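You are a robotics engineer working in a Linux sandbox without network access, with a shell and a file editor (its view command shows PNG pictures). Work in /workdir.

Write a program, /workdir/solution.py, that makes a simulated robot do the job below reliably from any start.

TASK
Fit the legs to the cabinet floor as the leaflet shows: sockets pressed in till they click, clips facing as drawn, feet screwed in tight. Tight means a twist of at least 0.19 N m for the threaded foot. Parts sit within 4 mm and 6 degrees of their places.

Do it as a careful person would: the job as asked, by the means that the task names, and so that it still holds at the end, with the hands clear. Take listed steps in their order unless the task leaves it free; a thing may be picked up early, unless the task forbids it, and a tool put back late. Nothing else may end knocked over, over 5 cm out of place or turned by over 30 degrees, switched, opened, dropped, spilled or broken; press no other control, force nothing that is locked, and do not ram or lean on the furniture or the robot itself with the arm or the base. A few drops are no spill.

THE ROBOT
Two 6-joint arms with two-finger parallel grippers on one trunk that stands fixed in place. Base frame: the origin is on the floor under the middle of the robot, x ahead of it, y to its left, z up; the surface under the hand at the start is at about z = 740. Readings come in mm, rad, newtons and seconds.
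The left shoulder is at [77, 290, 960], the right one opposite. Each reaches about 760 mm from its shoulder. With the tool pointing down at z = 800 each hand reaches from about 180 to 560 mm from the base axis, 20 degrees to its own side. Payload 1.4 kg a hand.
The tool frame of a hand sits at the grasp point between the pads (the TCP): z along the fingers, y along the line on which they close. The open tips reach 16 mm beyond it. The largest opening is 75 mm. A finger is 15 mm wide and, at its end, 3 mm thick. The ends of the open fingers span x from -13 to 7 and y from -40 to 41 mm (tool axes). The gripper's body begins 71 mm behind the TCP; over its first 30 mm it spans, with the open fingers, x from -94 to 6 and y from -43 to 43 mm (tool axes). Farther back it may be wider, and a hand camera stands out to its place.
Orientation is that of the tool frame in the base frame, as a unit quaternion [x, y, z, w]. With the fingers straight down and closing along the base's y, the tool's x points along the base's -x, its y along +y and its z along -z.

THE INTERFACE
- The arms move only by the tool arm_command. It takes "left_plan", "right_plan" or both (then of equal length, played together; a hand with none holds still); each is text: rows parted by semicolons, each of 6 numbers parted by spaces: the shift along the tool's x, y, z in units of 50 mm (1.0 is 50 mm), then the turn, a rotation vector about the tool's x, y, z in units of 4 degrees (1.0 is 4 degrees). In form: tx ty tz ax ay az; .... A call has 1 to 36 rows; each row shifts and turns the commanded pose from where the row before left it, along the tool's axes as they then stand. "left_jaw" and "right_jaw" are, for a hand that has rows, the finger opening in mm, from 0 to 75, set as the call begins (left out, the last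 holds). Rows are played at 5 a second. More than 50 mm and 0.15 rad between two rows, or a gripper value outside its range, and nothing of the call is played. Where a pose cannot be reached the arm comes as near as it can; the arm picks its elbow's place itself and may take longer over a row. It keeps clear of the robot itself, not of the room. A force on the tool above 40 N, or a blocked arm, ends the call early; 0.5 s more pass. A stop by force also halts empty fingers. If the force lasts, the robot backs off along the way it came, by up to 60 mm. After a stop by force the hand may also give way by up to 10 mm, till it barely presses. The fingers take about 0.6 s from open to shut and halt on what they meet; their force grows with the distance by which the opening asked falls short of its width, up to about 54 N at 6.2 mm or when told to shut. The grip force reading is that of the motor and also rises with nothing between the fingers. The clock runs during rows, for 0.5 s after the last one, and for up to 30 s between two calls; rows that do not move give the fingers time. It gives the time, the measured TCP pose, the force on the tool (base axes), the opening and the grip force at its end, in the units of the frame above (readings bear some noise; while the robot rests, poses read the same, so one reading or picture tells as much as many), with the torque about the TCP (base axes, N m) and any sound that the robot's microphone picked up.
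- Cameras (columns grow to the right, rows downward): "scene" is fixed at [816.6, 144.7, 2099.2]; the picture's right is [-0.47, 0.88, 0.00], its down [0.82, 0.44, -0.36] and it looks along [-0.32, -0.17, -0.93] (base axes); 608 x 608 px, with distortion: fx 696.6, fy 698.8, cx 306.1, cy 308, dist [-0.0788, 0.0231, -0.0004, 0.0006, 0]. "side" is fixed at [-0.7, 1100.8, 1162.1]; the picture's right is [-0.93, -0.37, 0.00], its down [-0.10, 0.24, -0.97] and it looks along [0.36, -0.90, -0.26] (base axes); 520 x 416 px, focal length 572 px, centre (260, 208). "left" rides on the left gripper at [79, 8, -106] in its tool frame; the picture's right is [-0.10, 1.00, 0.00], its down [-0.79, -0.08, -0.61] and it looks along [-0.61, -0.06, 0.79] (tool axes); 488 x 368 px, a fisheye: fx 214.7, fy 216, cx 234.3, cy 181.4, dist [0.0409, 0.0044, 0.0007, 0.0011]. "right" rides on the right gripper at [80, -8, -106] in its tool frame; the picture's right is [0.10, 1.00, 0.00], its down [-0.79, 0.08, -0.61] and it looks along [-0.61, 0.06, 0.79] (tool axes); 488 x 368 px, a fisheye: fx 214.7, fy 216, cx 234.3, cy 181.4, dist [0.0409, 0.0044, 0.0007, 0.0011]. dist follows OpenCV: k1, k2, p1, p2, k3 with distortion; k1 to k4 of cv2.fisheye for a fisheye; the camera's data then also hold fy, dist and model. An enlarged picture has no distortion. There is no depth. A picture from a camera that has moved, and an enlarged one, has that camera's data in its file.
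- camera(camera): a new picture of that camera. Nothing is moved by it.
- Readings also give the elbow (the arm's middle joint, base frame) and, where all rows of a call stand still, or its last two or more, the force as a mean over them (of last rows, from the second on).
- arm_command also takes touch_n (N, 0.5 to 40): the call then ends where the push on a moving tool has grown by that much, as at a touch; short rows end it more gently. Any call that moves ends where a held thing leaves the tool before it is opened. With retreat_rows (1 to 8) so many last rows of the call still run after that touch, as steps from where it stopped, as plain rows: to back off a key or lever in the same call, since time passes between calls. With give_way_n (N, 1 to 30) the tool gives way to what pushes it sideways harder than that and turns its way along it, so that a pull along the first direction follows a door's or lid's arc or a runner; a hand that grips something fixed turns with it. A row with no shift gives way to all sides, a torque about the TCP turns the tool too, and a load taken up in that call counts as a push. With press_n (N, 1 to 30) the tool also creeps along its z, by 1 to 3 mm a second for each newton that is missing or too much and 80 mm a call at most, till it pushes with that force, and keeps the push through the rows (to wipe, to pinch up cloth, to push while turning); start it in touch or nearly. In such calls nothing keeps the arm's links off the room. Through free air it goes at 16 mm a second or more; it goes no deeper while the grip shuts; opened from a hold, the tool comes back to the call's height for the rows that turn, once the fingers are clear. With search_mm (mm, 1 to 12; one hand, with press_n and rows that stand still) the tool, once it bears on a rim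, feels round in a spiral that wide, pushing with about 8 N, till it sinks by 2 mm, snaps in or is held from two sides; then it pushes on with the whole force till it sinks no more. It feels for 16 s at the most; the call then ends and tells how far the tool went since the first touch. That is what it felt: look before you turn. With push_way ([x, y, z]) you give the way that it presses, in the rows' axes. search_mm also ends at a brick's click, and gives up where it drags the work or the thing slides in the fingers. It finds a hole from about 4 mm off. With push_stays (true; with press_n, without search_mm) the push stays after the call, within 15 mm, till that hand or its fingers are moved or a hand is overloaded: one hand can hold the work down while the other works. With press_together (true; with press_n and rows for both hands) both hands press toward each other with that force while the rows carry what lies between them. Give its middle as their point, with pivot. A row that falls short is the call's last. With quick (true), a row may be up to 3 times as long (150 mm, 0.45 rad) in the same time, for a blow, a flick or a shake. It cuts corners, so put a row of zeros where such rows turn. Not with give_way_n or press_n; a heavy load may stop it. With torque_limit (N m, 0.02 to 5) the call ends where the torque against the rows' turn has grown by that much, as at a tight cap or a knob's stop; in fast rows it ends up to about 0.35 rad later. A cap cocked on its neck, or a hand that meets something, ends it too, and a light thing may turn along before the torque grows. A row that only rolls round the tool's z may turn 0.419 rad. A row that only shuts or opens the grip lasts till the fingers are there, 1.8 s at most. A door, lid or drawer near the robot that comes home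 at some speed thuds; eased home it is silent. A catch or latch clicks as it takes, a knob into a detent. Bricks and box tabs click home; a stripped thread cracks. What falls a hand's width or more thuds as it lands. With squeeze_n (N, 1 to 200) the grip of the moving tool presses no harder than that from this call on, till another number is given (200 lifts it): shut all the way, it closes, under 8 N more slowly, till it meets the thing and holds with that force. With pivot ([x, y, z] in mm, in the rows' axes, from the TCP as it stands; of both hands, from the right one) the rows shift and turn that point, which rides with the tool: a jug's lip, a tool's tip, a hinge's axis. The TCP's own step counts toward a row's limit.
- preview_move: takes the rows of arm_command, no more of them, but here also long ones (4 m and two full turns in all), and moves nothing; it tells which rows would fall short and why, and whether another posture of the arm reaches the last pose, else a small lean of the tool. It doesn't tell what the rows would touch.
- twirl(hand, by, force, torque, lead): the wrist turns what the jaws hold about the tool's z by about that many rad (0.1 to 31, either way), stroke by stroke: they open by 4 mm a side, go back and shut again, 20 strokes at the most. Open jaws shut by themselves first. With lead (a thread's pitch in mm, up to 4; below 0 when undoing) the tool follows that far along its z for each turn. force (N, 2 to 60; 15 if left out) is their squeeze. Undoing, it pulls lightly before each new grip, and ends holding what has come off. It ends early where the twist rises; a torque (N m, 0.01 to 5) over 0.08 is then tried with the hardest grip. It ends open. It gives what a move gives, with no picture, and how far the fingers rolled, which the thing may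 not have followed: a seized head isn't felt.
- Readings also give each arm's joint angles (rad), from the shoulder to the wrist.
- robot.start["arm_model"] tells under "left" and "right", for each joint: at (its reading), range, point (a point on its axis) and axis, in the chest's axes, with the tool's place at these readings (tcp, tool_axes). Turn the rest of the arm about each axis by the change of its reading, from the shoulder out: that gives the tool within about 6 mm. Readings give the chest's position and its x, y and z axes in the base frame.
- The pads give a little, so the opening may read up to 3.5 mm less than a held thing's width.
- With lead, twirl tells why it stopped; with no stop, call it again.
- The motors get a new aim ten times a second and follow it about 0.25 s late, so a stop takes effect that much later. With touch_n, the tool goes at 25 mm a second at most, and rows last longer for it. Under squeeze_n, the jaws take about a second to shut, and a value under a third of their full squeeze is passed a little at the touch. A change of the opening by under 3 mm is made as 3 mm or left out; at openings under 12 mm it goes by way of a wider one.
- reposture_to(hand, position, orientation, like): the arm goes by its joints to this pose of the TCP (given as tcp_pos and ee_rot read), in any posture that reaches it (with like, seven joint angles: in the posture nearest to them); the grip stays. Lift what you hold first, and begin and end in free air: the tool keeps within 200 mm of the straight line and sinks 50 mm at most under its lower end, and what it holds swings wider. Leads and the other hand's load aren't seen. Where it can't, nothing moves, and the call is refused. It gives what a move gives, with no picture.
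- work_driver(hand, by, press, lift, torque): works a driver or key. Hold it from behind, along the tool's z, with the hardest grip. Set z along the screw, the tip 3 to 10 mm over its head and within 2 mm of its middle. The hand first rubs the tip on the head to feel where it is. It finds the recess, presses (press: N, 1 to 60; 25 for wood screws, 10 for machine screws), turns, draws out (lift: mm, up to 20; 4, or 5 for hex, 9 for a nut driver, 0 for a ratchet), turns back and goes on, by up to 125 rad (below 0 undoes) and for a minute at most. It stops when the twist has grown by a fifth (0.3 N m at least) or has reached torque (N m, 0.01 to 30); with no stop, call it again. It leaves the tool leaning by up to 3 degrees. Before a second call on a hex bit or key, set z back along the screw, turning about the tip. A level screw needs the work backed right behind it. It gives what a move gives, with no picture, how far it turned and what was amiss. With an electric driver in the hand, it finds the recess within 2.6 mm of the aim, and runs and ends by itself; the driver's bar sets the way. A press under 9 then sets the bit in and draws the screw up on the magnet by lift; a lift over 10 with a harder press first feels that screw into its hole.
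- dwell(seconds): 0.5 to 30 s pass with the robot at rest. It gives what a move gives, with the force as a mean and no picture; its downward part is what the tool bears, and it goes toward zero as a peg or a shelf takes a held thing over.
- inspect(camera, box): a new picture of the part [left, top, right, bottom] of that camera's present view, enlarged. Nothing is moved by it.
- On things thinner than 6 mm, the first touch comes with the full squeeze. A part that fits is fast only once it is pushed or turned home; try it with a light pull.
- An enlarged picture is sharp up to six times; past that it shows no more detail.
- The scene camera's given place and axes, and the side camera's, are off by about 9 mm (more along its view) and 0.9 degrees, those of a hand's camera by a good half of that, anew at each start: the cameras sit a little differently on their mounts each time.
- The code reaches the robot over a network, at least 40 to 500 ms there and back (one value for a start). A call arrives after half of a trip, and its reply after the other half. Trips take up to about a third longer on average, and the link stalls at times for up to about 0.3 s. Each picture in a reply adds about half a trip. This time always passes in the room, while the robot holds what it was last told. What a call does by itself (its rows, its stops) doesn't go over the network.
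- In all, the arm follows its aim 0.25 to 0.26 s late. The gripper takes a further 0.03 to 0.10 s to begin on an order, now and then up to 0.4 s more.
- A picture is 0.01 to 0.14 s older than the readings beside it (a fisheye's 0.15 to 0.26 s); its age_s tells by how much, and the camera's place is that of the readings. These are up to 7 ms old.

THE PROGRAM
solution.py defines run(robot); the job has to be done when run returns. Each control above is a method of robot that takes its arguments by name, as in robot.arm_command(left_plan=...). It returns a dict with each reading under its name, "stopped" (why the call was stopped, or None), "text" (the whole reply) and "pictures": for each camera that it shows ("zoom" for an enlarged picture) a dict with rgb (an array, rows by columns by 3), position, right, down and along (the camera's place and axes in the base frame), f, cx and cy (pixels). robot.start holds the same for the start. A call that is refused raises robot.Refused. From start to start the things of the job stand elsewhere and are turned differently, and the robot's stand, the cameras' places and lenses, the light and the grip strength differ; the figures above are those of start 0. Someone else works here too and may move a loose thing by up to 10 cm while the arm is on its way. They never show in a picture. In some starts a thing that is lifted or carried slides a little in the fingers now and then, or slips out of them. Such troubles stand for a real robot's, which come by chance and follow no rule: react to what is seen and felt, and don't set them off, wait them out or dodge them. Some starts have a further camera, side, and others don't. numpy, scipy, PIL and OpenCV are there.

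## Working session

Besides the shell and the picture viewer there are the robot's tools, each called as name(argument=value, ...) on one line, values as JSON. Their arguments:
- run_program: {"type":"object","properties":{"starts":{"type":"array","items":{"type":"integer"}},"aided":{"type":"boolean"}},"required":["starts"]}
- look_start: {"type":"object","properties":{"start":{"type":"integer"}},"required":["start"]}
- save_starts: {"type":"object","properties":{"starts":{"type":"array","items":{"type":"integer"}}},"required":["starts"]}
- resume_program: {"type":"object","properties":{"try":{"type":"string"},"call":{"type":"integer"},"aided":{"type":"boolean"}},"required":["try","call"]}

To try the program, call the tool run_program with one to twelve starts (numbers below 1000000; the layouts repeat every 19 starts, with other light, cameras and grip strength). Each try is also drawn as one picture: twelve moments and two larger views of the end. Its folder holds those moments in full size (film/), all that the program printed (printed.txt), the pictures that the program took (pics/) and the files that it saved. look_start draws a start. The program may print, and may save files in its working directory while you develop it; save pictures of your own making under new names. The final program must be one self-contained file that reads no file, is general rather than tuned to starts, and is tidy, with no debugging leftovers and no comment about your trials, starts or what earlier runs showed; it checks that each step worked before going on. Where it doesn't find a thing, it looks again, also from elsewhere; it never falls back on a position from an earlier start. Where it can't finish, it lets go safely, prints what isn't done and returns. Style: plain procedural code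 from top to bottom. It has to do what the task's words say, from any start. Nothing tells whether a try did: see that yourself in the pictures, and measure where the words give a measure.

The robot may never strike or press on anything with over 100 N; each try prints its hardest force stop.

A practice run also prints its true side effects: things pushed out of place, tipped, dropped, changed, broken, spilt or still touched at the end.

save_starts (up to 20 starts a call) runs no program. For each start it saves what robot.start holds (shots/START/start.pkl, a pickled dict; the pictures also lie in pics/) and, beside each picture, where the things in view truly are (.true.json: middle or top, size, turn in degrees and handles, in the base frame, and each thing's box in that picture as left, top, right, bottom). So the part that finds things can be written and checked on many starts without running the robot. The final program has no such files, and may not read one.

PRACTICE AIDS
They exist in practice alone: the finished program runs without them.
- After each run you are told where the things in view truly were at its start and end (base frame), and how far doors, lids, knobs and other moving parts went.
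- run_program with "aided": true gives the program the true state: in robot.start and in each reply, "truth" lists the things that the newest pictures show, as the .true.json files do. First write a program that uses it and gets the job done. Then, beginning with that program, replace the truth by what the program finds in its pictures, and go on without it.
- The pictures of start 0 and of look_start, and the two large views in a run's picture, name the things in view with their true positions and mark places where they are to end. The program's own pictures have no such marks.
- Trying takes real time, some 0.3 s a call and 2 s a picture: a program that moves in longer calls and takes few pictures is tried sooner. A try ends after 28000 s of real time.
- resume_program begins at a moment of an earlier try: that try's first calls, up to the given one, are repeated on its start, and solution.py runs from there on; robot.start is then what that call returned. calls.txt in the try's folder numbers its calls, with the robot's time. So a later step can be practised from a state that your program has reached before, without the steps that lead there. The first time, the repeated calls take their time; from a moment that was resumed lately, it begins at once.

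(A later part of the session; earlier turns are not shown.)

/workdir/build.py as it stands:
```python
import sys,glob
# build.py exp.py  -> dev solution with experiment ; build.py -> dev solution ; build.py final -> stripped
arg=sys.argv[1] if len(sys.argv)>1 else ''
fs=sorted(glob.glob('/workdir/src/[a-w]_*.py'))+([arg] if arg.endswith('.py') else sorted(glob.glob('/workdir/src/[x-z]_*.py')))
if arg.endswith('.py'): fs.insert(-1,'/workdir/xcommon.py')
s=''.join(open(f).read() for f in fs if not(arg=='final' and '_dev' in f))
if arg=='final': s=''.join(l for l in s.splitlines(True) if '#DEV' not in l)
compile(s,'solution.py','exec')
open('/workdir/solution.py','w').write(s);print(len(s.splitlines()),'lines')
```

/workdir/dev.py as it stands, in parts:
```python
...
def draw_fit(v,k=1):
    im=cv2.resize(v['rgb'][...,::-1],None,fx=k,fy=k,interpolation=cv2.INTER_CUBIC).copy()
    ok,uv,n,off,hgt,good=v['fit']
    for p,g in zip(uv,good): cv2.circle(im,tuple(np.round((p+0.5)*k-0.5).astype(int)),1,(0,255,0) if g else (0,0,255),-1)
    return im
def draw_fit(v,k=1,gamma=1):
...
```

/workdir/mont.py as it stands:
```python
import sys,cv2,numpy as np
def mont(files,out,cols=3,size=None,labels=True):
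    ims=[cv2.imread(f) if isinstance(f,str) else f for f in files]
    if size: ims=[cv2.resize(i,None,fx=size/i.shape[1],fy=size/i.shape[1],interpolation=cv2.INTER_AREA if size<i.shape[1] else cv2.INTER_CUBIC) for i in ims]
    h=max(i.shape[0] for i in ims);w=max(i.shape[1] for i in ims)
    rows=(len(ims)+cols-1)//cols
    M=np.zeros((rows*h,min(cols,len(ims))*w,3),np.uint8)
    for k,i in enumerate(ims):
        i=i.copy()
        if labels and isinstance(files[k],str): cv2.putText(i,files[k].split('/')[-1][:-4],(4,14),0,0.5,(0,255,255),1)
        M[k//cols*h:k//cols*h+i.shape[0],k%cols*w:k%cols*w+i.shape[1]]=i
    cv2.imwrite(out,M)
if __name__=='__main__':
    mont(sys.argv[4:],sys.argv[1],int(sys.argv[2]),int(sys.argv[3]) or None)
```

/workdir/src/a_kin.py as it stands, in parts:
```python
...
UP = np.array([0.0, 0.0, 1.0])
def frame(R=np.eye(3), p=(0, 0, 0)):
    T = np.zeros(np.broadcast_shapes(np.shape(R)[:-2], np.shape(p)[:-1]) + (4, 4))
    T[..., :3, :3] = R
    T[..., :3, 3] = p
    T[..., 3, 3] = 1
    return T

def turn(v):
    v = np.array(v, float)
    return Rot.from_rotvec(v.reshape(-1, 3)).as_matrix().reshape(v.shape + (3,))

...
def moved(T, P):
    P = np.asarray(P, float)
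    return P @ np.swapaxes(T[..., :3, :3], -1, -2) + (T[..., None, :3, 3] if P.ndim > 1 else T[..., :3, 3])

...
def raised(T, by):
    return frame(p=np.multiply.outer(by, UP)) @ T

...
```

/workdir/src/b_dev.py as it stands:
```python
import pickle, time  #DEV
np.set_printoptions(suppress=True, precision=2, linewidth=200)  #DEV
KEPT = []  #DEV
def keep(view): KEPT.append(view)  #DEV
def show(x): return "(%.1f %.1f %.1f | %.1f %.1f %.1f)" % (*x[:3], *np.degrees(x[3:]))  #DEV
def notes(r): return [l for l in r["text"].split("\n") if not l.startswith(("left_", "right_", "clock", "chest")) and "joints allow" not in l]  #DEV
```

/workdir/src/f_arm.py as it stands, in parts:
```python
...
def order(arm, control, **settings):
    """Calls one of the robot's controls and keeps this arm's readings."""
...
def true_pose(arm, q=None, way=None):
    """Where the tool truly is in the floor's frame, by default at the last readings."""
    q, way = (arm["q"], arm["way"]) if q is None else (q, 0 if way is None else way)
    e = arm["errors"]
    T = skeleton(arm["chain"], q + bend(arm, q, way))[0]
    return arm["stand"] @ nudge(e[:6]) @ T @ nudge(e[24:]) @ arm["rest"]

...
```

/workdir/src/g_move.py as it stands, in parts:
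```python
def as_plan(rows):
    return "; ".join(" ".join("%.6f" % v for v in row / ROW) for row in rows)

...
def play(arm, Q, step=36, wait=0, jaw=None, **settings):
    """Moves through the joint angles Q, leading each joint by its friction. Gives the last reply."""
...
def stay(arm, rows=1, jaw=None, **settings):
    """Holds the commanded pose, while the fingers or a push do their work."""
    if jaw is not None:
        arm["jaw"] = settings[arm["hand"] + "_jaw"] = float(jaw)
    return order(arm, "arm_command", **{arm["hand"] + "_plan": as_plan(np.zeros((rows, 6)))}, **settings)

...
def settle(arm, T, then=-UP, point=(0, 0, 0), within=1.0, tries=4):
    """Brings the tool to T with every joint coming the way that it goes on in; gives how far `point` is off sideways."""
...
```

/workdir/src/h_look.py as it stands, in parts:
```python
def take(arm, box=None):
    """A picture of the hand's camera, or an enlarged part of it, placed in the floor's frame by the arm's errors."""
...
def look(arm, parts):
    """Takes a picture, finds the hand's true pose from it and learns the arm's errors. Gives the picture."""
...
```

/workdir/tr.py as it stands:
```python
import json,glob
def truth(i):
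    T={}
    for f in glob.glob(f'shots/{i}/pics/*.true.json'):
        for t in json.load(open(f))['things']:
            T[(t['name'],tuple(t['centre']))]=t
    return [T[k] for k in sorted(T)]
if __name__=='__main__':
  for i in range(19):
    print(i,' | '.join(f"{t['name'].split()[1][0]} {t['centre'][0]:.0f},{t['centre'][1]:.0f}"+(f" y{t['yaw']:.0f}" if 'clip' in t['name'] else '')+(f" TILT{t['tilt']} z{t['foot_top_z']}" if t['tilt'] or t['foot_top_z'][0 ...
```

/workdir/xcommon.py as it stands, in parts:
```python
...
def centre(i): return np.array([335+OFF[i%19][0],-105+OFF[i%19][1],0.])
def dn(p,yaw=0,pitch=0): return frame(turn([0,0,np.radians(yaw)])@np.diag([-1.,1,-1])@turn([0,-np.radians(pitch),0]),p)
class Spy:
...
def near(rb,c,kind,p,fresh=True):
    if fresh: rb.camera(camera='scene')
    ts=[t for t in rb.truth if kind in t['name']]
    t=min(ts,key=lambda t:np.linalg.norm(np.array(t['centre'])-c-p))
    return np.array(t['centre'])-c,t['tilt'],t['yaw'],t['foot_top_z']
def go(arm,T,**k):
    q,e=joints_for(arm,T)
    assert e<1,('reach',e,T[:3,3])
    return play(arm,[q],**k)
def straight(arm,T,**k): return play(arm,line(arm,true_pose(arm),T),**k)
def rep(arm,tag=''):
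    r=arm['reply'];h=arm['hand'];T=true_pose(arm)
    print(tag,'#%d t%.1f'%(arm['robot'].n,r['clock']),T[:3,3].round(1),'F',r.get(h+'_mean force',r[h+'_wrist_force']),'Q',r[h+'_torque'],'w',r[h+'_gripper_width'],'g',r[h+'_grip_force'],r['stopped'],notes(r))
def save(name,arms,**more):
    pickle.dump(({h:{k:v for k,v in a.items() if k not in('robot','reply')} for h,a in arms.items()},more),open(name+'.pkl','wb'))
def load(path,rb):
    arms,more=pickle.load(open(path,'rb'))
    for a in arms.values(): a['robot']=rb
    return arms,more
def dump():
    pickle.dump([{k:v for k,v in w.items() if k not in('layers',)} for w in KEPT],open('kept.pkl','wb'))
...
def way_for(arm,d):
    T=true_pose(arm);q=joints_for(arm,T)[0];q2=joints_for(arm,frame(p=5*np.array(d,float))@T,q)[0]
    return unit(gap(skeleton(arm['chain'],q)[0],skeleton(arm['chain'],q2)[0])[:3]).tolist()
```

```bash
cd /workdir && head -48 runs/011_start6/printed.txt | cut -c1-420; ls runs/011_start6
```

```text
/workdir/runs/011_start6 True
  look 446/504 (-3.8 4.9 10.4 | -0.3 0.9 -3.4) (-3.8 4.9 10.3 | -0.3 0.9 -3.4)
  look 344/386 (-1.8 0.2 -1.8 | -0.6 0.0 0.2) (-1.8 0.2 -1.7 | -0.6 -0.0 0.2)
  seat (-3.3 1.4 -5.5 | 0.2 0.0 -0.2) 233 269
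  look 298/333 (3.0 0.2 -0.1 | -0.1 0.2 -0.5) (2.9 0.3 -0.1 | -0.1 0.2 -0.5)
  look 475/506 (-0.8 0.8 0.3 | -0.1 -0.5 0.3) (-0.8 0.8 0.3 | -0.1 -0.4 0.3)
socket [-120. -272.  772.]
  look 294/348 (-1.3 0.5 -0.6 | -0.2 -0.2 0.2) (-1.3 0.5 -0.6 | -0.1 -0.1 0.1)
  settle 3.5 [ 4. -8. -5.  0.  4.  2.]
  settle 2.3 [ 1. -5. -5. -2.  2. -3.]
  settle 0.6 [ 1. -1.  2.  1.  0.  2.]
down #23 t40.7 [-120.  -271.7  784.6] F [0.16, -0.51, 2.13] Q [0.05, 0.04, 0.0] w 74.9 g 0.0 None []
shut #25 t43.3 [-119.9 -271.8  784.4] F [0.86, -0.41, 4.78] Q [0.1, 0.0, -0.04] w 40.9 g 54.0 None []
truth (array([-120., -273.,  773.]), 0, -90.0, [752.0, 793.0])
up #27 t45.7 [-116.1 -272.4  855. ] F [0.0, 0.8, -3.7] Q [-0.05, -0.04, 0.06] w 40.9 g 54.0 None []
  look 281/380 (0.0 -0.4 0.1 | 0.1 0.1 0.0) (0.1 -0.3 0.1 | 0.1 0.1 0.0)
est [ -86.61 -161.33  809.27] truth (array([ -87., -162.,  809.]), 0, -90.0, [789.0, 830.0])
  settle 1.4 [ 3.  1.  0. -1.  2.  0.]
  settle 0.4 [-0.  2. -2. -3. -2. -0.]
  look 236/347 (0.1 -0.6 -0.1 | 0.0 0.1 0.0) (0.1 -0.4 -0.0 | 0.0 0.0 0.0)
est [ -85.08 -160.    796.74] truth (array([ -85., -161.,  797.]), 0, -90.0, [776.0, 817.0])
hover #37 t56.1 [ -85.  -159.8  808.7] F [0.22, -0.57, 2.01] Q [-0.07, 0.06, -0.06] w 40.9 g 53.8 None []
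[0.031151751572575024, 0.0018875497586340892, 0.999512884123797]
press 5 #38 t59.5 [ -84.8 -159.5  799.4] F [0.11, -0.67, 3.7] Q [0.0, 0.08, -0.05] w 40.9 g 54.3 None []
   est [ -84.9  -159.65  787.48] truth (array([ -85., -160.,  788.]), 0, -90.0, [767.0, 809.0])
press 10 #40 t62.0 [ -84.9 -159.3  796.8] F [0.02, -1.2, 9.62] Q [0.01, 0.11, -0.07] w 40.9 g 53.7 None []
   est [ -85.01 -159.46  784.84] truth (array([ -85., -160.,  786.]), 0, -90.0, [765.0, 806.0])
press 15 #42 t64.5 [ -84.7 -159.3  795.7] F [-0.49, -1.18, 14.11] Q [-0.04, 0.09, -0.02] w 40.9 g 54.3 None []
   est [ -84.87 -159.48  783.78] truth (array([ -85., -160.,  785.]), 0, -90.0, [764.0, 806.0])
press 20 #44 t67.0 [ -84.8 -159.5  794.4] F [-0.41, -1.46, 19.44] Q [0.03, 0.09, -0.06] w 40.9 g 53.8 None []
   est [ -84.95 -159.66  782.51] truth (array([ -85., -160.,  784.]), 0, -90.0, [763.0, 805.0])
press 25 #46 t69.4 [ -84.8 -159.3  793.3] F [-1.02, -1.67, 23.95] Q [-0.04, 0.07, -0.05] w 40.9 g 54.4 None []
   est [ -84.94 -159.46  781.4 ] truth (array([ -85., -160.,  783.]), 0, -89.0, [763.0, 804.0])
press 30 #48 t71.9 [ -85.1 -159.4  788.3] F [-1.05, -1.65, 27.14] Q [-0.02, 0.06, -0.07] w 40.9 g 53.9 None ['heard: snap']
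   est [ -85.34 -159.57  776.36] truth (array([ -85., -160.,  779.]), 0, -89.0, [759.0, 800.0])
open #51 t73.8 [ -83.6 -153.1  790.5] F [-0.68, -0.87, 35.47] Q [0.0, -0.01, -0.04] w 61.4 g 0.0 stopped in row 1 (right hand): the force on the tool passed its limit at 40 N (the readings are from after the stop); the commanded pose is now the measured one ['stops so far: 1, the hardest at 40 N', 'stopped in row 1 (right hand): the force on the tool passed its limit at 40 N (the readings are from after the stop); th
away #52 t75.4 [ -83.1 -159.4  858. ] F [0.0, -0.3, -3.0] Q [0.0, -0.05, 0.01] w 44.6 g 0.0 None ['stops so far: 1, the hardest at 40 N']
truth (array([ -85., -160.,  780.]), 0, -89.0, [759.0, 800.0])
  look 418/497 (-0.1 0.1 0.8 | 0.0 -0.2 -0.1) (-0.2 0.2 0.6 | 0.0 -0.1 -0.1)
socket [ -35. -272.  772.]
  look 194/278 (0.3 -0.4 0.2 | -0.3 -0.3 -0.2) (0.1 -0.2 0.0 | -0.2 -0.1 -0.1)
  settle 1.0 [ 2.  3. -2.  1. -1.  0.]
down #64 t89.8 [ -35.5 -272.5  784. ] F [0.21, 0.31, 2.33] Q [-0.05, 0.05, 0.03] w 74.6 g 0.1 None ['stops so far: 1, the hardest at 40 N']
shut #66 t92.9 [ -35.4 -272.1  783.9] F [1.29, -0.28, 3.98] Q [-0.04, 0.06, 0.06] w 40.9 g 54.0 None ['stops so far: 1, the hardest at 40 N']
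truth (array([ -35., -273.,  773.]), 0, -90.0, [752.0, 793.0])
up #68 t95.2 [ -31.4 -273.4  855.1] F [-0.2, -1.0, -2.6] Q [0.05, -0.07, -0.03] w 40.9 g 54.1 None ['stops so far: 1, the hardest at 40 N']
  look 136/173 (1.2 -0.5 1.4 | 0.2 0.2 -0.0) (1.0 -0.4 1.2 | 0.2 0.3 0.0)
est [  82.25 -159.25  806.96] truth (array([  82., -160.,  807.]), 0, -90.0, [787.0, 828.0])
calls.txt
done-85.pkl
done85.pkl
film
film.png
hover-85.pkl
hover85.pkl
kept.pkl
pics
printed.txt
solution.py
```

```bash
cd /workdir
cat > kv.py <<'E'
from dev import *
import sys
K=pickle.load(open(sys.argv[1]+'/kept.pkl','rb'))
print([(i,v['rgb'].shape[0]) for i,v in enumerate(K)] if len(sys.argv)<4 else '')
if len(sys.argv)>3:
    ims=[]
    for i in sys.argv[3:]:
        im=draw_fit(K[int(i)],1,0.6);cv2.putText(im,i,(4,16),0,.6,(0,255,255),2);ims.append(im)
    mont(ims,'v/'+sys.argv[2]+'.png',3,400)
E
python3 kv.py runs/011_start6; python3 kv.py runs/011_start6 k1 5 6 8 10 11 13
```

```text
[(0, 368), (1, 368), (2, 488), (3, 368), (4, 368), (5, 368), (6, 488), (7, 368), (8, 488), (9, 368), (10, 488), (11, 488), (12, 368), (13, 488), (14, 368), (15, 488), (16, 368), (17, 488), (18, 368), (19, 488), (20, 488), (21, 368), (22, 488)]
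```

View /workdir/v/k1.png

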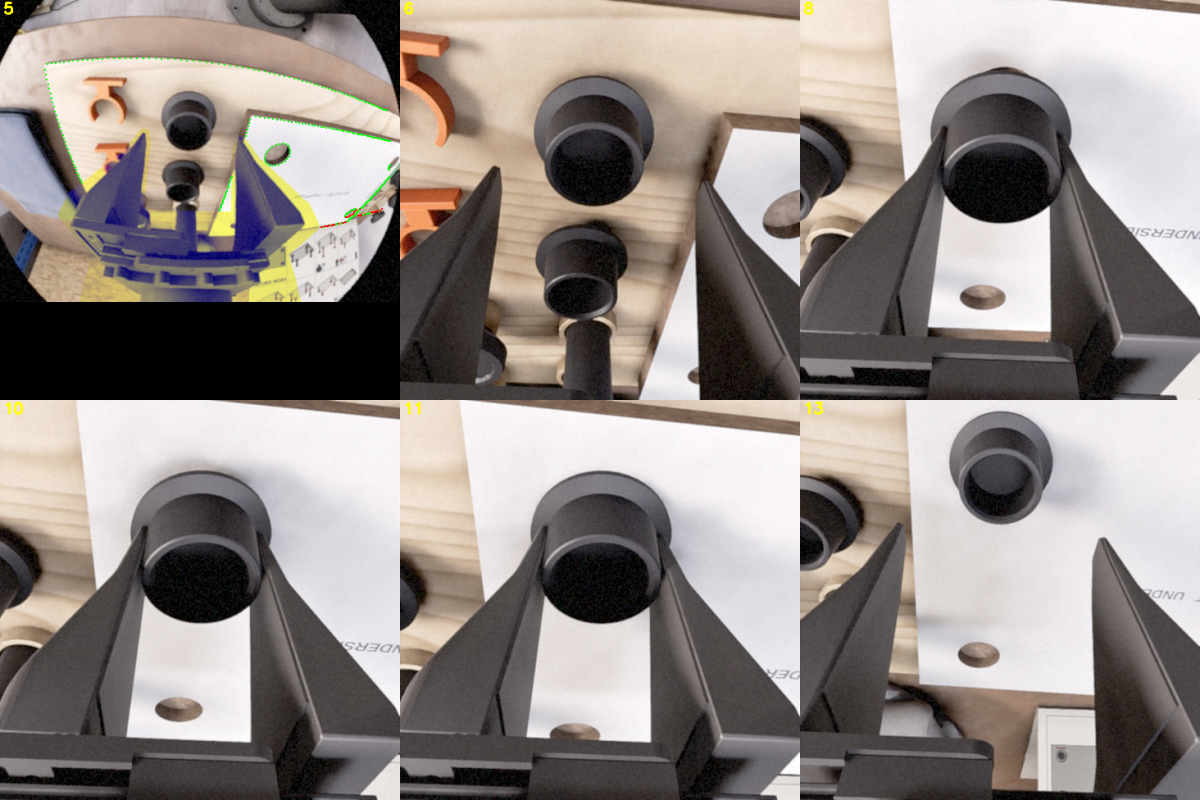

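```bash
cd /workdir && cat > x2.py <<'E'
def run(robot):
    rb=Spy(robot);c=centre(6)
    arms,_=load('/workdir/runs/011_start6/done85.pkl',rb);a=arms['right']
    parts=[{'kind':'socket','T':frame(p=[x,-160,759]),'hole':(x,-160.)} for x in(-85.,85.)]
    try:
      for src,hole,pitch in(((109,-262),(85,-160),25),((43,-262),(-85,-160),0)):
        p=near(rb,c,'tube',[*src,804])[0];print('tube',p)
        G=dn([p[0],p[1],752+105-28],0,pitch)
        straight(a,raised(true_pose(a),905-true_pose(a)[2,3]))
        go(a,raised(G,75));go(a,raised(G,55),wait=3,jaw=55);look(a,parts);take(a,(134,81,334,281))
        settle(a,raised(G,50),within=2)
        straight(a,G,step=8,wait=3);rep(a,'down')
        stay(a,1,jaw=0);stay(a,2);rep(a,'shut');T0=true_pose(a)
        a['held']={'kind':'tube'};a['grip']=np.linalg.inv(T0)@frame(p=[p[0],p[1],752])
        straight(a,raised(G,30),step=10);straight(a,raised(G,70),step=20);rep(a,'up')
        H=frame(p=[*hole,775])@np.linalg.inv(a['grip'])
        M=dn([0,-130,H[2,3]+45],0,pitch)
        go(a,M,wait=3);look(a,parts);take(a,(124,41,344,261))
        est=lambda:moved(true_pose(a)@a['grip'],[0,0,52.5])
        print('est',est(),'truth',near(rb,c,'tube',est()))
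        go(a,raised(H,45),wait=3);look(a,parts)
        settle(a,raised(H,32),point=a['grip'][:3,3]);look(a,parts);take(a,(124,41,344,261))
        print('est',est(),'truth',near(rb,c,'tube',est()));rep(a,'hover');save('hover%d'%hole[0],arms)
        w=way_for(a,-UP)
        if pitch==0:
            for F in(4,8,12,16,20,25,30):
                r=stay(a,6,press_n=F,push_way=w);rep(a,'press %d'%F);print('   est',est(),'truth',near(rb,c,'tube',est()))
                if 'heard' in r['text']:break
            stay(a,2,press_n=2,push_way=w);rep(a,'ease')
        else:
            stay(a,6,press_n=30,push_way=w,search_mm=5);rep(a,'search');print('   est',est(),'truth',near(rb,c,'tube',est()))
        take(a,(124,41,344,261))
        stay(a,3,jaw=55);rep(a,'open');a['held']=None
        d=np.array(way_for(a,UP))
        order(a,'arm_command',right_plan=as_plan([np.r_[d*20,0,0,0]]*3));a['aim']=None;rep(a,'away')
        print('truth',near(rb,c,'tube',[*hole,830]))
        parts.append({'kind':'tube','T':frame(p=[*hole,775])})
        play(a,[a['q']],jaw=75,wait=3);look(a,parts);take(a,(124,41,344,261));rep(a,'done');save('done%d'%hole[0],arms,parts=parts)
    finally: dump()
E
python3 build.py x2.py; tail -3 runs/011_start6/calls.txt | cut -c1-100
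```

```text
691 lines
85 117.3 s arm_command
86 117.6 s camera
87 118.1 s inspect
```

resume_program(try="011_start6", call=87, aided=true)

```text
start 6: the program ran to its end; ended at 237 s after 80 calls; force stops 1, the hardest at 40 N; side effects: none; picture: runs/012_start6/film.png
truly, at the start (base frame, mm): leg tube middle [517.0, 329.0, 804.0], turned -80.0 degrees; leg tube middle [478.0, -367.0, 804.0], turned -90.0 degrees; leg tube middle [463.0, 300.0, 804.0], turned -9.0 degrees; leg tube middle [544.0, -367.0, 804.0], turned -90.0 degrees; kickboard clip middle [302.0, 256.0, 759.0], turned -96.0 degrees; kickboard clip middle [302.0, -465.0, 759.0], turned -92.0 degrees; kickboard clip middle [399.0, 262.0, 759.0], turned -13.0 degrees; kickboard clip middle [385.0, -466.0, 759.0], turned -84.0 degrees; leg socket middle [315.0, 167.0, 772.0], turned -90.0 degrees; threaded foot middle [472.0, 240.0, 774.0], turned -90.0 degrees; leg socket middle [315.0, -377.0, 772.0], turned -90.0 degrees; threaded foot middle [472.0, -450.0, 774.0], turned -90.0 degrees; leg socket middle [400.0, 167.0, 772.0], turned -90.0 degrees; threaded foot middle [555.0, 240.0, 774.0], turned -90.0 degrees; leg socket middle [400.0, -377.0, 772.0], turned -90.0 degrees; threaded foot middle [555.0, -450.0, 774.0], turned -90.0 degrees
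truly, at the end (base frame, mm): leg tube middle [517.0, 329.0, 804.0], turned -80.0 degrees; leg tube middle [350.0, -264.0, 826.0], turned -87.0 degrees; leg tube middle [463.0, 300.0, 804.0], turned -9.0 degrees; leg tube middle [520.0, -264.0, 827.0], turned -86.0 degrees; kickboard clip middle [302.0, 256.0, 759.0], turned -96.0 degrees; kickboard clip middle [302.0, -465.0, 759.0], turned -92.0 degrees; kickboard clip middle [399.0, 263.0, 759.0], turned -13.0 degrees; kickboard clip middle [385.0, -466.0, 759.0], turned -84.0 degrees; leg socket middle [315.0, 167.0, 772.0], turned -90.0 degrees; threaded foot middle [472.0, 240.0, 774.0], turned -90.0 degrees; leg socket middle [350.0, -265.0, 779.0], turned -89.0 degrees; threaded foot middle [472.0, -450.0, 774.0], turned -90.0 degrees; leg socket middle [400.0, 167.0, 772.0], turned -90.0 degrees; threaded foot middle [555.0, 240.0, 774.0], turned -90.0 degrees; leg socket middle [520.0, -265.0, 780.0], turned -89.0 degrees; threaded foot middle [555.0, -450.0, 774.0], turned -90.0 degrees
 2.19] Q [-0.06, 0.06, 0.03] w 31.0 g 54.0 None ['stops so far: 1, the hardest at 40 N']
press 4 #58 t212.7 [ -84.4 -159.2  867.4] F [0.13, -1.04, 1.91] Q [-0.11, 0.05, 0.06] w 31.0 g 54.0 None ['stops so far: 1, the hardest at 40 N']
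   est [ -85.04 -160.01  843.01] truth (array([ -85., -159.,  840.]), 0, -87.0, [787.0, 892.0])
press 8 #60 t215.1 [ -84.1 -158.9  853.6] F [0.21, -1.37, 3.22] Q [-0.11, 0.02, -0.01] w 31.0 g 53.8 None ['stops so far: 1, the hardest at 40 N']
   est [ -84.67 -159.75  829.18] truth (array([ -85., -159.,  827.]), 0, -87.0, [774.0, 879.0])
press 12 #62 t217.6 [ -84.  -158.8  853.1] F [0.99, -1.38, 10.8] Q [-0.17, -0.02, 0.03] w 31.0 g 54.4 None ['stops so far: 1, the hardest at 40 N']
   est [ -84.64 -159.66  828.66] truth (array([ -85., -159.,  827.]), 0, -87.0, [774.0, 879.0])
press 16 #64 t220.1 [ -84.  -158.9  852.8] F [1.58, -1.22, 15.58] Q [-0.15, 0.04, 0.02] w 31.0 g 54.1 None ['stops so far: 1, the hardest at 40 N']
   est [ -84.57 -159.78  828.37] truth (array([ -85., -159.,  826.]), 0, -87.0, [774.0, 879.0])
press 20 #66 t222.7 [ -84.  -158.8  852.5] F [1.71, -1.34, 19.21] Q [-0.16, 0.06, 0.07] w 31.0 g 54.3 None ['stops so far: 1, the hardest at 40 N']
   est [ -84.54 -159.68  828.07] truth (array([ -85., -159.,  826.]), 0, -87.0, [774.0, 879.0])
press 25 #68 t225.1 [ -84.2 -158.9  852. ] F [1.95, -1.25, 23.97] Q [-0.22, 0.18, 0.04] w 31.0 g 53.7 None ['stops so far: 1, the hardest at 40 N']
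   est [ -84.76 -159.72  827.57] truth (array([ -85., -159.,  826.]), 0, -87.0, [774.0, 879.0])
press 30 #70 t227.5 [ -86.1 -159.   850.5] F [1.03, -1.54, 27.55] Q [-0.22, 0.19, 0.02] w 31.0 g 53.7 None ['stops so far: 1, the hardest at 40 N']
   est [ -86.79 -159.87  826.09] truth (array([ -85., -159.,  826.]), 0, -87.0, [774.0, 879.0])
ease #72 t229.1 [ -84.  -158.7  852.5] F [1.2, -0.96, 24.77] Q [-0.29, -0.04, 0.05] w 31.0 g 54.5 None ['stops so far: 1, the hardest at 40 N']
open #74 t231.2 [ -86.9 -157.6  826.4] F [1.32, -0.83, 3.85] Q [-0.07, 0.07, 0.04] w 55.1 g 0.1 None ['stops so far: 1, the hardest at 40 N']
away #75 t232.6 [ -86.3 -157.9  874.5] F [0.1, -1.3, -1.7] Q [-0.06, -0.08, 0.0] w 55.1 g 0.0 None ['stops so far: 1, the hardest at 40 N']
truth (array([ -85., -159.,  826.]), 0, -87.0, [774.0, 879.0])
  look 455/495 (-0.1 0.1 0.1 | 0.0 -0.1 0.0) (-0.2 0.2 0.0 | -0.0 -0.0 0.0)
done #80 t235.7 [ -87.2 -157.1  873.5] F [0.8, -0.57, 2.04] Q [-0.05, 0.07, 0.05] w 74.9 g 0.1 None ['stops so far: 1, the hardest at 40 N']
```

```bash
cd /workdir && sed -i 's/ and "joints allow" not in l\]/ and "joints allow" not in l and not l.startswith(("stops so", "stopped in"))]/' src/b_dev.py && sed -i "s/r\['stopped'\],notes/(r['stopped'] or '')[28:90],notes/" xcommon.py && head -34 runs/012_start6/printed.txt | cut -c1-330; tail -1 runs/012_start6/calls.txt; python3 kv.py runs/012_start6 k2 1 3 6 7 9 19
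```

```text
tube [ 109. -262.  804.]
  look 125/147 (0.2 -0.6 -1.6 | -0.4 -0.3 0.1) (-0.4 0.0 -0.6 | -0.1 -0.0 0.0)
  settle 1.4 [-3.  0.  1.  7.  3. -1.]
down #8 t130.1 [ 110.  -263.8  830.5] F [0.42, -0.78, 2.54] Q [0.02, 0.09, 0.03] w 54.8 g 0.0 None ['stops so far: 1, the hardest at 40 N']
shut #10 t132.7 [ 110.1 -263.9  830.1] F [1.39, -1.0, 4.48] Q [0.03, 0.15, 0.04] w 31.0 g 54.1 None ['stops so far: 1, the hardest at 40 N']
up #12 t135.7 [ 112.1 -263.7  897.5] F [-1.1, -0.4, -2.9] Q [-0.03, -0.06, 0.07] w 31.0 g 53.3 None ['stops so far: 1, the hardest at 40 N']
  look 204/265 (1.0 -1.0 0.9 | -0.1 0.0 0.0) (0.6 -0.5 0.7 | -0.0 0.1 0.0)
est [  -1.34 -128.96  871.78] truth (array([  -2., -130.,  873.]), 1, -89.0, [820.0, 925.0])
  look 181/197 (0.1 -0.3 -0.0 | 0.1 -0.1 0.1) (-0.2 -0.0 -0.0 | 0.1 -0.0 0.0)
  settle 1.1 [ 4.  1. -2.  0.  3. -2.]
  settle 1.1 [-1. -2.  3.  1. -6.  0.]
  settle 0.7 [ 1. -1. -4. -4.  1.  3.]
  look 170/186 (0.3 0.1 -0.3 | -0.0 -0.1 -0.0) (0.0 0.2 -0.2 | 0.0 0.0 -0.0)
est [  84.89 -160.59  858.38] truth (array([  85., -162.,  859.]), 1, -89.0, [807.0, 912.0])
hover #24 t150.3 [  86.  -162.5  883.9] F [-0.19, -1.15, 1.62] Q [0.03, 0.04, 0.08] w 31.0 g 54.2 None ['stops so far: 1, the hardest at 40 N']
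search #25 t171.6 [  89.2 -165.5  850.6] F [-2.91, 0.28, 8.9] Q [-0.11, 0.31, -0.09] w 31.0 g 54.2 None ['the right tool went since the first touch: [2.1, -0.4, 0.2]', 'stops so far: 1, the hardest at 40 N']
   est [  87.99 -163.15  825.04] truth (array([  87., -161.,  827.]), 2, -89.0, [774.0, 880.0])
open #28 t174.1 [  90.3 -175.5  835.6] F [0.33, 1.01, 3.44] Q [0.11, 0.07, -0.01] w 55.1 g 0.0 None ['stops so far: 1, the hardest at 40 N']
away #29 t175.5 [  91.  -175.6  872.5] F [-0.4, 0.5, -2.3] Q [0.06, -0.05, 0.02] w 55.1 g 0.1 None ['stops so far: 1, the hardest at 40 N']
truth (array([  84., -161.,  827.]), 2, -87.0, [774.0, 880.0])
  look 153/171 (0.6 0.1 -0.2 | 0.0 -0.2 -0.0) (0.1 0.2 -0.0 | 0.0 0.0 -0.0)
done #34 t178.6 [  91.6 -173.2  872.3] F [0.92, 0.47, 1.81] Q [0.03, 0.08, 0.08] w 74.9 g 0.0 None ['stops so far: 1, the hardest at 40 N']
tube [  43. -262.  804.]
  look 228/244 (0.3 -0.2 0.6 | 0.0 -0.3 0.1) (-0.2 -0.2 0.5 | 0.0 -0.1 0.1)
  settle 2.4 [-2.  2.  8. -1. -4. -4.]
  settle 0.9 [ 2.  1. -3. -7.  3. -2.]
down #43 t193.9 [  43.9 -261.7  829.8] F [-0.01, -0.65, 2.28] Q [-0.02, 0.08, 0.07] w 55.1 g 0.0 None ['stops so far: 1, the hardest at 40 N']
shut #45 t196.6 [  43.6 -261.2  828.9] F [0.5, -0.57, 3.78] Q [-0.01, 0.02, 0.01] w 31.0 g 54.1 None ['stops so far: 1, the hardest at 40 N']
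up #47 t200.2 [  45.5 -261.5  895.5] F [-1.0, 0.0, -2.9] Q [-0.1, -0.02, -0.03] w 31.0 g 54.3 None ['stops so far: 1, the hardest at 40 N']
  look 310/365 (0.7 0.7 0.7 | 0.0 -0.2 -0.2) (0.3 0.5 0.4 | 0.0 -0.0 -0.1)
est [  -1.31 -127.11  868.21] truth (array([  -2., -126.,  865.]), 1, -87.0, [812.0, 918.0])
  look 447/502 (-0.7 -0.3 -0.1 | 0.1 0.0 0.1) (-0.6 -0.4 -0.2 | 0.1 0.0 0.1)
  settle 0.4 [-2. -8.  3. -1.  0.  3.]
  look 429/488 (0.7 -0.7 0.2 | 0.0 -0.2 0.0) (0.5 -0.5 0.1 | -0.0 -0.1 0.0)
167 236.5 s inspect
```

View /workdir/v/k2.png

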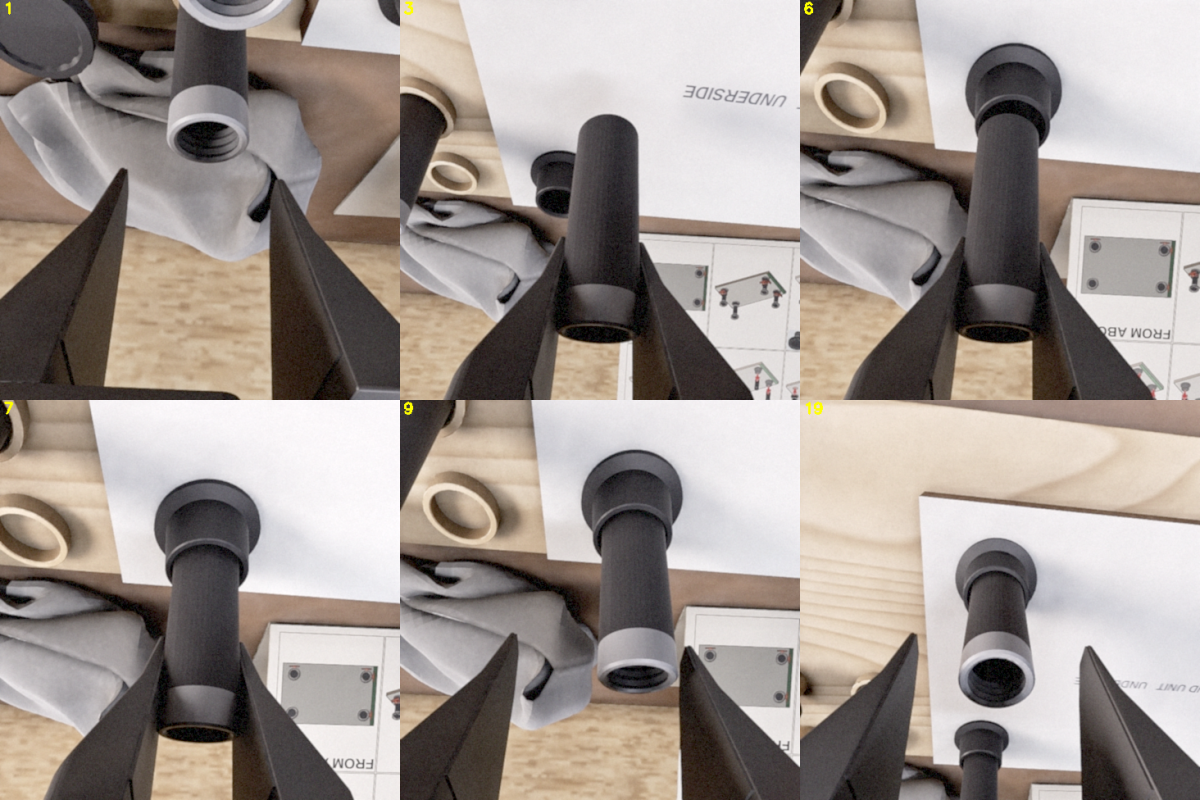

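```bash
cd /workdir
cat > x3.py <<'E'
def run(robot):
    rb=Spy(robot);c=centre(6)
    arms,m=load('/workdir/runs/012_start6/done-85.pkl',rb);a=arms['right'];parts=m['parts']
    def both(): print('     foot',near(rb,c,'foot',[-85,-160,900]),'tube',near(rb,c,'tube',[-85,-160,830],False),'sock',near(rb,c,'socket',[-85,-160,780],False)[2])
    try:
        hole=(-85,-160)
        p=near(rb,c,'foot',[37,-345,774])[0];print('foot',p)
        G=dn([p[0],p[1],752+40],-20,0)
        straight(a,raised(true_pose(a),925-true_pose(a)[2,3]))
        go(a,raised(G,110));go(a,raised(G,45),wait=3,jaw=75);look(a,parts);take(a,(134,81,334,281))
        settle(a,raised(G,28),within=2)
        straight(a,G,step=8,wait=3);rep(a,'down')
        stay(a,1,jaw=0);stay(a,2);rep(a,'shut');T0=true_pose(a)
        a['held']={'kind':'foot'};a['grip']=np.linalg.inv(T0)@frame(p=[p[0],p[1],752])
        straight(a,raised(G,30),step=10);straight(a,raised(G,110),step=20);rep(a,'up')
        go(a,dn([-60,-260,945],0,0))
        H=frame(turn([0,0,np.radians(20+45)]),[*hole,879])@np.linalg.inv(a['grip'])
        go(a,raised(H,25),wait=3);look(a,parts);take(a,(124,81,344,301))
        est=lambda:moved(true_pose(a)@a['grip'],[0,0,22])
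        settle(a,raised(H,6),point=a['grip'][:3,3]);look(a,parts);take(a,(124,81,344,301))
        print('est',est());both();rep(a,'hover');save('hover',arms,parts=parts)
        for d in(4,8,12,16):
            straight(a,raised(H,-d),step=4,wait=3);rep(a,'down %d'%d);both()
            if true_pose(a)[2,3]-H[2,3]>-d+3.5:break
        take(a,(124,81,344,301));save('on',arms,parts=parts,H=H,d=d)
        T=raised(H,-d)
        for k in range(4):
            for i in range(2):
                T=frame(p=[*hole,-0.4])@frame(turn([0,0,-np.radians(45)]))@frame(p=[-hole[0],-hole[1],0])@T
                straight(a,T,wait=2);rep(a,'turn');both()
            T1=true_pose(a);T1[:2,3]=T[:2,3];T1[:3,:3]=T[:3,:3]
            stay(a,3,jaw=70)
            T=frame(p=[*hole,0])@frame(turn([0,0,np.radians(90)]))@frame(p=[-hole[0],-hole[1],0])@T
            straight(a,T,wait=2);rep(a,'back');both()
            stay(a,1,jaw=0);stay(a,2)
        take(a,(124,81,344,301))
    finally: dump()
E
python3 build.py x3.py
```

```text
689 lines
```

resume_program(try="012_start6", call=167, aided=true)

```text
start 6: the program ran to its end; ended at 346 s after 66 calls; force stops 0; side effects: ul foot2 is still touched; picture: runs/013_start6/film.png
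truly, at the start (base frame, mm): leg tube middle [517.0, 329.0, 804.0], turned -80.0 degrees; leg tube middle [478.0, -367.0, 804.0], turned -90.0 degrees; leg tube middle [463.0, 300.0, 804.0], turned -9.0 degrees; leg tube middle [544.0, -367.0, 804.0], turned -90.0 degrees; kickboard clip middle [302.0, 256.0, 759.0], turned -96.0 degrees; kickboard clip middle [302.0, -465.0, 759.0], turned -92.0 degrees; kickboard clip middle [399.0, 262.0, 759.0], turned -13.0 degrees; kickboard clip middle [385.0, -466.0, 759.0], turned -84.0 degrees; leg socket middle [315.0, 167.0, 772.0], turned -90.0 degrees; threaded foot middle [472.0, 240.0, 774.0], turned -90.0 degrees; leg socket middle [315.0, -377.0, 772.0], turned -90.0 degrees; threaded foot middle [472.0, -450.0, 774.0], turned -90.0 degrees; leg socket middle [400.0, 167.0, 772.0], turned -90.0 degrees; threaded foot middle [555.0, 240.0, 774.0], turned -90.0 degrees; leg socket middle [400.0, -377.0, 772.0], turned -90.0 degrees; threaded foot middle [555.0, -450.0, 774.0], turned -90.0 degrees
truly, at the end (base frame, mm): leg tube middle [517.0, 329.0, 804.0], turned -80.0 degrees; leg tube middle [351.0, -265.0, 827.0], turned -83.0 degrees; leg tube middle [463.0, 300.0, 804.0], turned -9.0 degrees; leg tube middle [520.0, -264.0, 826.0], turned -86.0 degrees; kickboard clip middle [302.0, 256.0, 759.0], turned -96.0 degrees; kickboard clip middle [302.0, -465.0, 759.0], turned -92.0 degrees; kickboard clip middle [399.0, 263.0, 759.0], turned -13.0 degrees; kickboard clip middle [385.0, -466.0, 759.0], turned -84.0 degrees; leg socket middle [315.0, 167.0, 772.0], turned -90.0 degrees; threaded foot middle [472.0, 240.0, 774.0], turned -90.0 degrees; leg socket middle [350.0, -265.0, 779.0], turned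 -89.0 degrees; threaded foot middle [351.0, -265.0, 883.0], turned -22.0 degrees; leg socket middle [400.0, 167.0, 772.0], turned -90.0 degrees; threaded foot middle [555.0, 240.0, 774.0], turned -90.0 degrees; leg socket middle [520.0, -265.0, 779.0], turned -89.0 degrees; threaded foot middle [555.0, -450.0, 774.0], turned -90.0 degrees
884.]), 0, -114.0, [862.0, 906.0]) tube (array([ -85., -159.,  827.]), 0, -175.0, [775.0, 880.0]) sock -89.0
back #35 t288.7 [ -84.2 -160.7  904.1] F [5.43, 0.37, 0.84] Q [0.03, 0.07, -0.06] w 70.0 g 0.0  []
     foot (array([ -85., -159.,  883.]), 0, -115.0, [861.0, 905.0]) tube (array([ -85., -159.,  826.]), 0, -175.0, [774.0, 879.0]) sock -89.0
turn #39 t295.2 [ -85.5 -160.7  904.2] F [3.55, 0.33, 0.68] Q [-0.07, 0.06, 0.04] w 55.1 g 54.2  []
     foot (array([ -85., -161.,  883.]), 1, -159.0, [861.0, 906.0]) tube (array([ -85., -160.,  827.]), 1, 140.0, [774.0, 880.0]) sock -89.0
turn #41 t298.9 [ -86.4 -160.1  904.2] F [3.49, 0.84, 0.39] Q [0.09, 0.04, 0.04] w 55.1 g 54.4  []
     foot (array([ -86., -161.,  883.]), 1, 156.0, [861.0, 906.0]) tube (array([ -85., -160.,  827.]), 1, 95.0, [774.0, 880.0]) sock -89.0
back #44 t306.1 [ -85.  -159.4  902.6] F [5.22, 0.55, 0.44] Q [-0.03, 0.05, -0.07] w 70.0 g 0.0  []
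     foot (array([ -85., -160.,  883.]), 0, 157.0, [861.0, 905.0]) tube (array([ -85., -160.,  826.]), 0, 96.0, [774.0, 879.0]) sock -89.0
turn #48 t312.7 [ -86.2 -159.2  902.6] F [0.31, 0.8, 2.51] Q [-0.01, -0.04, 0.05] w 55.1 g 53.5  []
     foot (array([ -85., -160.,  883.]), 0, 113.0, [861.0, 905.0]) tube (array([ -85., -160.,  826.]), 0, 52.0, [774.0, 879.0]) sock -89.0
turn #50 t316.7 [ -84.7 -158.7  902.5] F [5.36, 0.33, 0.54] Q [-0.07, 0.02, 0.07] w 55.1 g 53.9  []
     foot (array([ -85., -159.,  883.]), 0, 67.0, [861.0, 905.0]) tube (array([ -84., -159.,  827.]), 0, 6.0, [774.0, 879.0]) sock -89.0
back #53 t324.0 [ -85.  -160.5  902.7] F [4.83, -0.08, 0.41] Q [0.03, 0.06, -0.05] w 70.0 g 0.0  []
     foot (array([ -84., -159.,  883.]), 0, 67.0, [861.0, 905.0]) tube (array([ -84., -159.,  826.]), 0, 6.0, [774.0, 879.0]) sock -89.0
turn #57 t330.6 [ -85.9 -159.7  902.3] F [-0.64, -0.03, 2.39] Q [-0.09, 0.01, 0.04] w 55.1 g 53.9  []
     foot (array([ -84., -160.,  883.]), 1, 23.0, [861.0, 906.0]) tube (array([ -84., -160.,  827.]), 1, -38.0, [774.0, 879.0]) sock -89.0
turn #59 t334.5 [ -86.4 -159.1  902.5] F [4.9, 0.88, 0.99] Q [0.04, 0.06, 0.06] w 55.1 g 53.9  []
     foot (array([ -85., -161.,  883.]), 1, -22.0, [861.0, 906.0]) tube (array([ -85., -160.,  827.]), 1, -83.0, [774.0, 879.0]) sock -89.0
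back #62 t341.7 [ -84.2 -159.6  902. ] F [5.06, 0.28, 0.28] Q [-0.04, 0.04, -0.05] w 70.0 g 0.0  []
     foot (array([ -84., -160.,  883.]), 0, -22.0, [861.0, 905.0]) tube (array([ -84., -160.,  826.]), 0, -83.0, [774.0, 879.0]) sock -89.0
```

```bash
cd /workdir && head -26 runs/013_start6/printed.txt | cut -c1-230 | sed 's/array//g'; python3 kv.py runs/013_start6 k3 1 3 5 6 7
```

```text
foot [  37. -345.  774.]
  look 121/133 (0.6 0.0 0.4 | -0.4 -0.3 -0.2) (0.3 0.4 0.2 | -0.2 -0.1 -0.1)
  settle 0.6 [-0.  7. -7. -2. -1.  2.]
down #8 t248.7 [  37.8 -345.4  794. ] F [0.19, -0.83, 2.3] Q [-0.04, 0.09, 0.03] w 74.9 g 0.0  []
shut #10 t251.6 [  37.8 -345.4  793.5] F [2.26, -1.82, 4.62] Q [0.03, 0.07, 0.0] w 55.1 g 54.1  []
up #12 t255.3 [  38.7 -345.1  894.1] F [-5.4, 1.3, -2.1] Q [-0.1, -0.02, -0.03] w 55.1 g 53.3  []
  look 378/396 (0.7 1.0 0.4 | 0.3 -0.1 0.1) (0.1 0.4 -0.2 | 0.2 0.1 0.1)
  settle 0.8 [-1. -5. -2. -3.  5. -1.]
  look 351/361 (1.1 -0.0 0.2 | 0.1 -0.2 0.1) (0.4 -0.3 -0.2 | 0.0 -0.0 0.0)
est [ -84.98 -160.21  905.06]
     foot (([ -85., -161.,  905.]), 0, -25.0, [883.0, 927.0]) tube (([ -85., -159.,  826.]), 0, -87.0, [774.0, 879.0]) sock -89.0
hover #20 t263.6 [ -84.2 -159.8  924.5] F [0.31, 0.88, 1.75] Q [0.04, 0.08, 0.02] w 55.1 g 54.1  []
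down 4 #21 t267.0 [ -84.3 -159.7  917.5] F [0.31, -0.99, 2.17] Q [0.03, 0.02, 0.05] w 55.1 g 53.9  []
     foot (([ -85., -161.,  898.]), 0, -25.0, [876.0, 920.0]) tube (([ -85., -159.,  827.]), 0, -87.0, [774.0, 879.0]) sock -89.0
down 8 #23 t269.4 [ -84.3 -159.7  913. ] F [0.03, -0.89, 1.94] Q [0.09, 0.07, -0.02] w 55.1 g 53.4  []
     foot (([ -84., -161.,  894.]), 0, -25.0, [872.0, 916.0]) tube (([ -85., -159.,  826.]), 1, -87.0, [774.0, 879.0]) sock -89.0
down 12 #25 t271.7 [ -84.1 -159.5  908.6] F [0.05, -0.93, 1.91] Q [0.07, 0.06, -0.02] w 55.1 g 54.4  []
     foot (([ -84., -161.,  889.]), 0, -25.0, [867.0, 911.0]) tube (([ -85., -159.,  826.]), 0, -87.0, [774.0, 879.0]) sock -89.0
down 16 #27 t273.7 [ -84.  -159.4  904.5] F [0.25, 0.15, 2.08] Q [-0.05, 0.02, -0.02] w 55.1 g 54.2  []
     foot (([ -84., -161.,  885.]), 0, -25.0, [863.0, 907.0]) tube (([ -85., -159.,  827.]), 1, -87.0, [774.0, 879.0]) sock -89.0
turn #30 t277.8 [ -85.4 -159.4  904. ] F [4.63, 0.99, -0.48] Q [0.06, -0.01, 0.03] w 55.1 g 53.8  []
     foot (([ -86., -160.,  884.]), 0, -69.0, [862.0, 906.0]) tube (([ -85., -160.,  828.]), 0, -130.0, [775.0, 880.0]) sock -89.0
turn #32 t281.5 [ -83.8 -159.3  903.4] F [4.97, 0.24, 0.12] Q [-0.03, 0.04, 0.07] w 55.1 g 53.9  []
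     foot (([ -85., -159.,  884.]), 0, -114.0, [862.0, 906.0]) tube (([ -85., -159.,  827.]), 0, -175.0, [775.0, 880.0]) sock -89.0
back #35 t288.7 [ -84.2 -160.7  904.1] F [5.43, 0.37, 0.84] Q [0.03, 0.07, -0.06] w 70.0 g 0.0  []
     foot (([ -85., -159.,  883.]), 0, -115.0, [861.0, 905.0]) tube (([ -85., -159.,  826.]), 0, -175.0, [774.0, 879.0]) sock -89.0
```

View /workdir/v/k3.png

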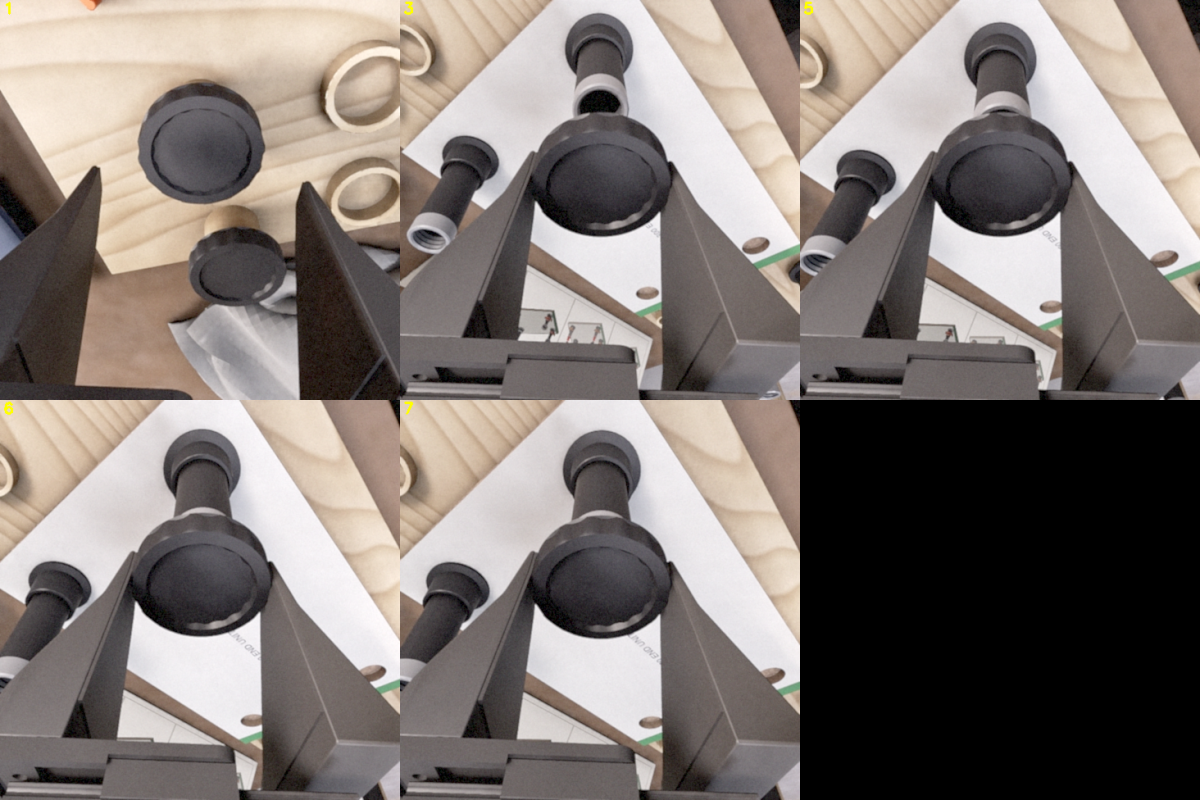

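```bash
cd /workdir
ls runs/002_start14 runs/002_start14/pics runs/007_start16 runs/008_start16 runs/009_start16 2>/dev/null | head -50; sed -n '186,197p' runs/013_start6/calls.txt
```

```text
runs/002_start14:
calls.txt
film.png
printed.txt
solution.py

runs/007_start16:
calls.txt
film.png
printed.txt
solution.py

runs/008_start16:
calls.txt
film.png
printed.txt
solution.py

runs/009_start16:
calls.txt
film.png
printed.txt
solution.py
186 264.4 s inspect
187 264.9 s camera
188 267.0 s arm_command
189 267.3 s camera
190 269.4 s arm_command
191 269.7 s camera
192 271.7 s arm_command
193 272.0 s camera
194 273.7 s arm_command
195 274.0 s camera
196 274.4 s inspect
197 277.8 s arm_command
```

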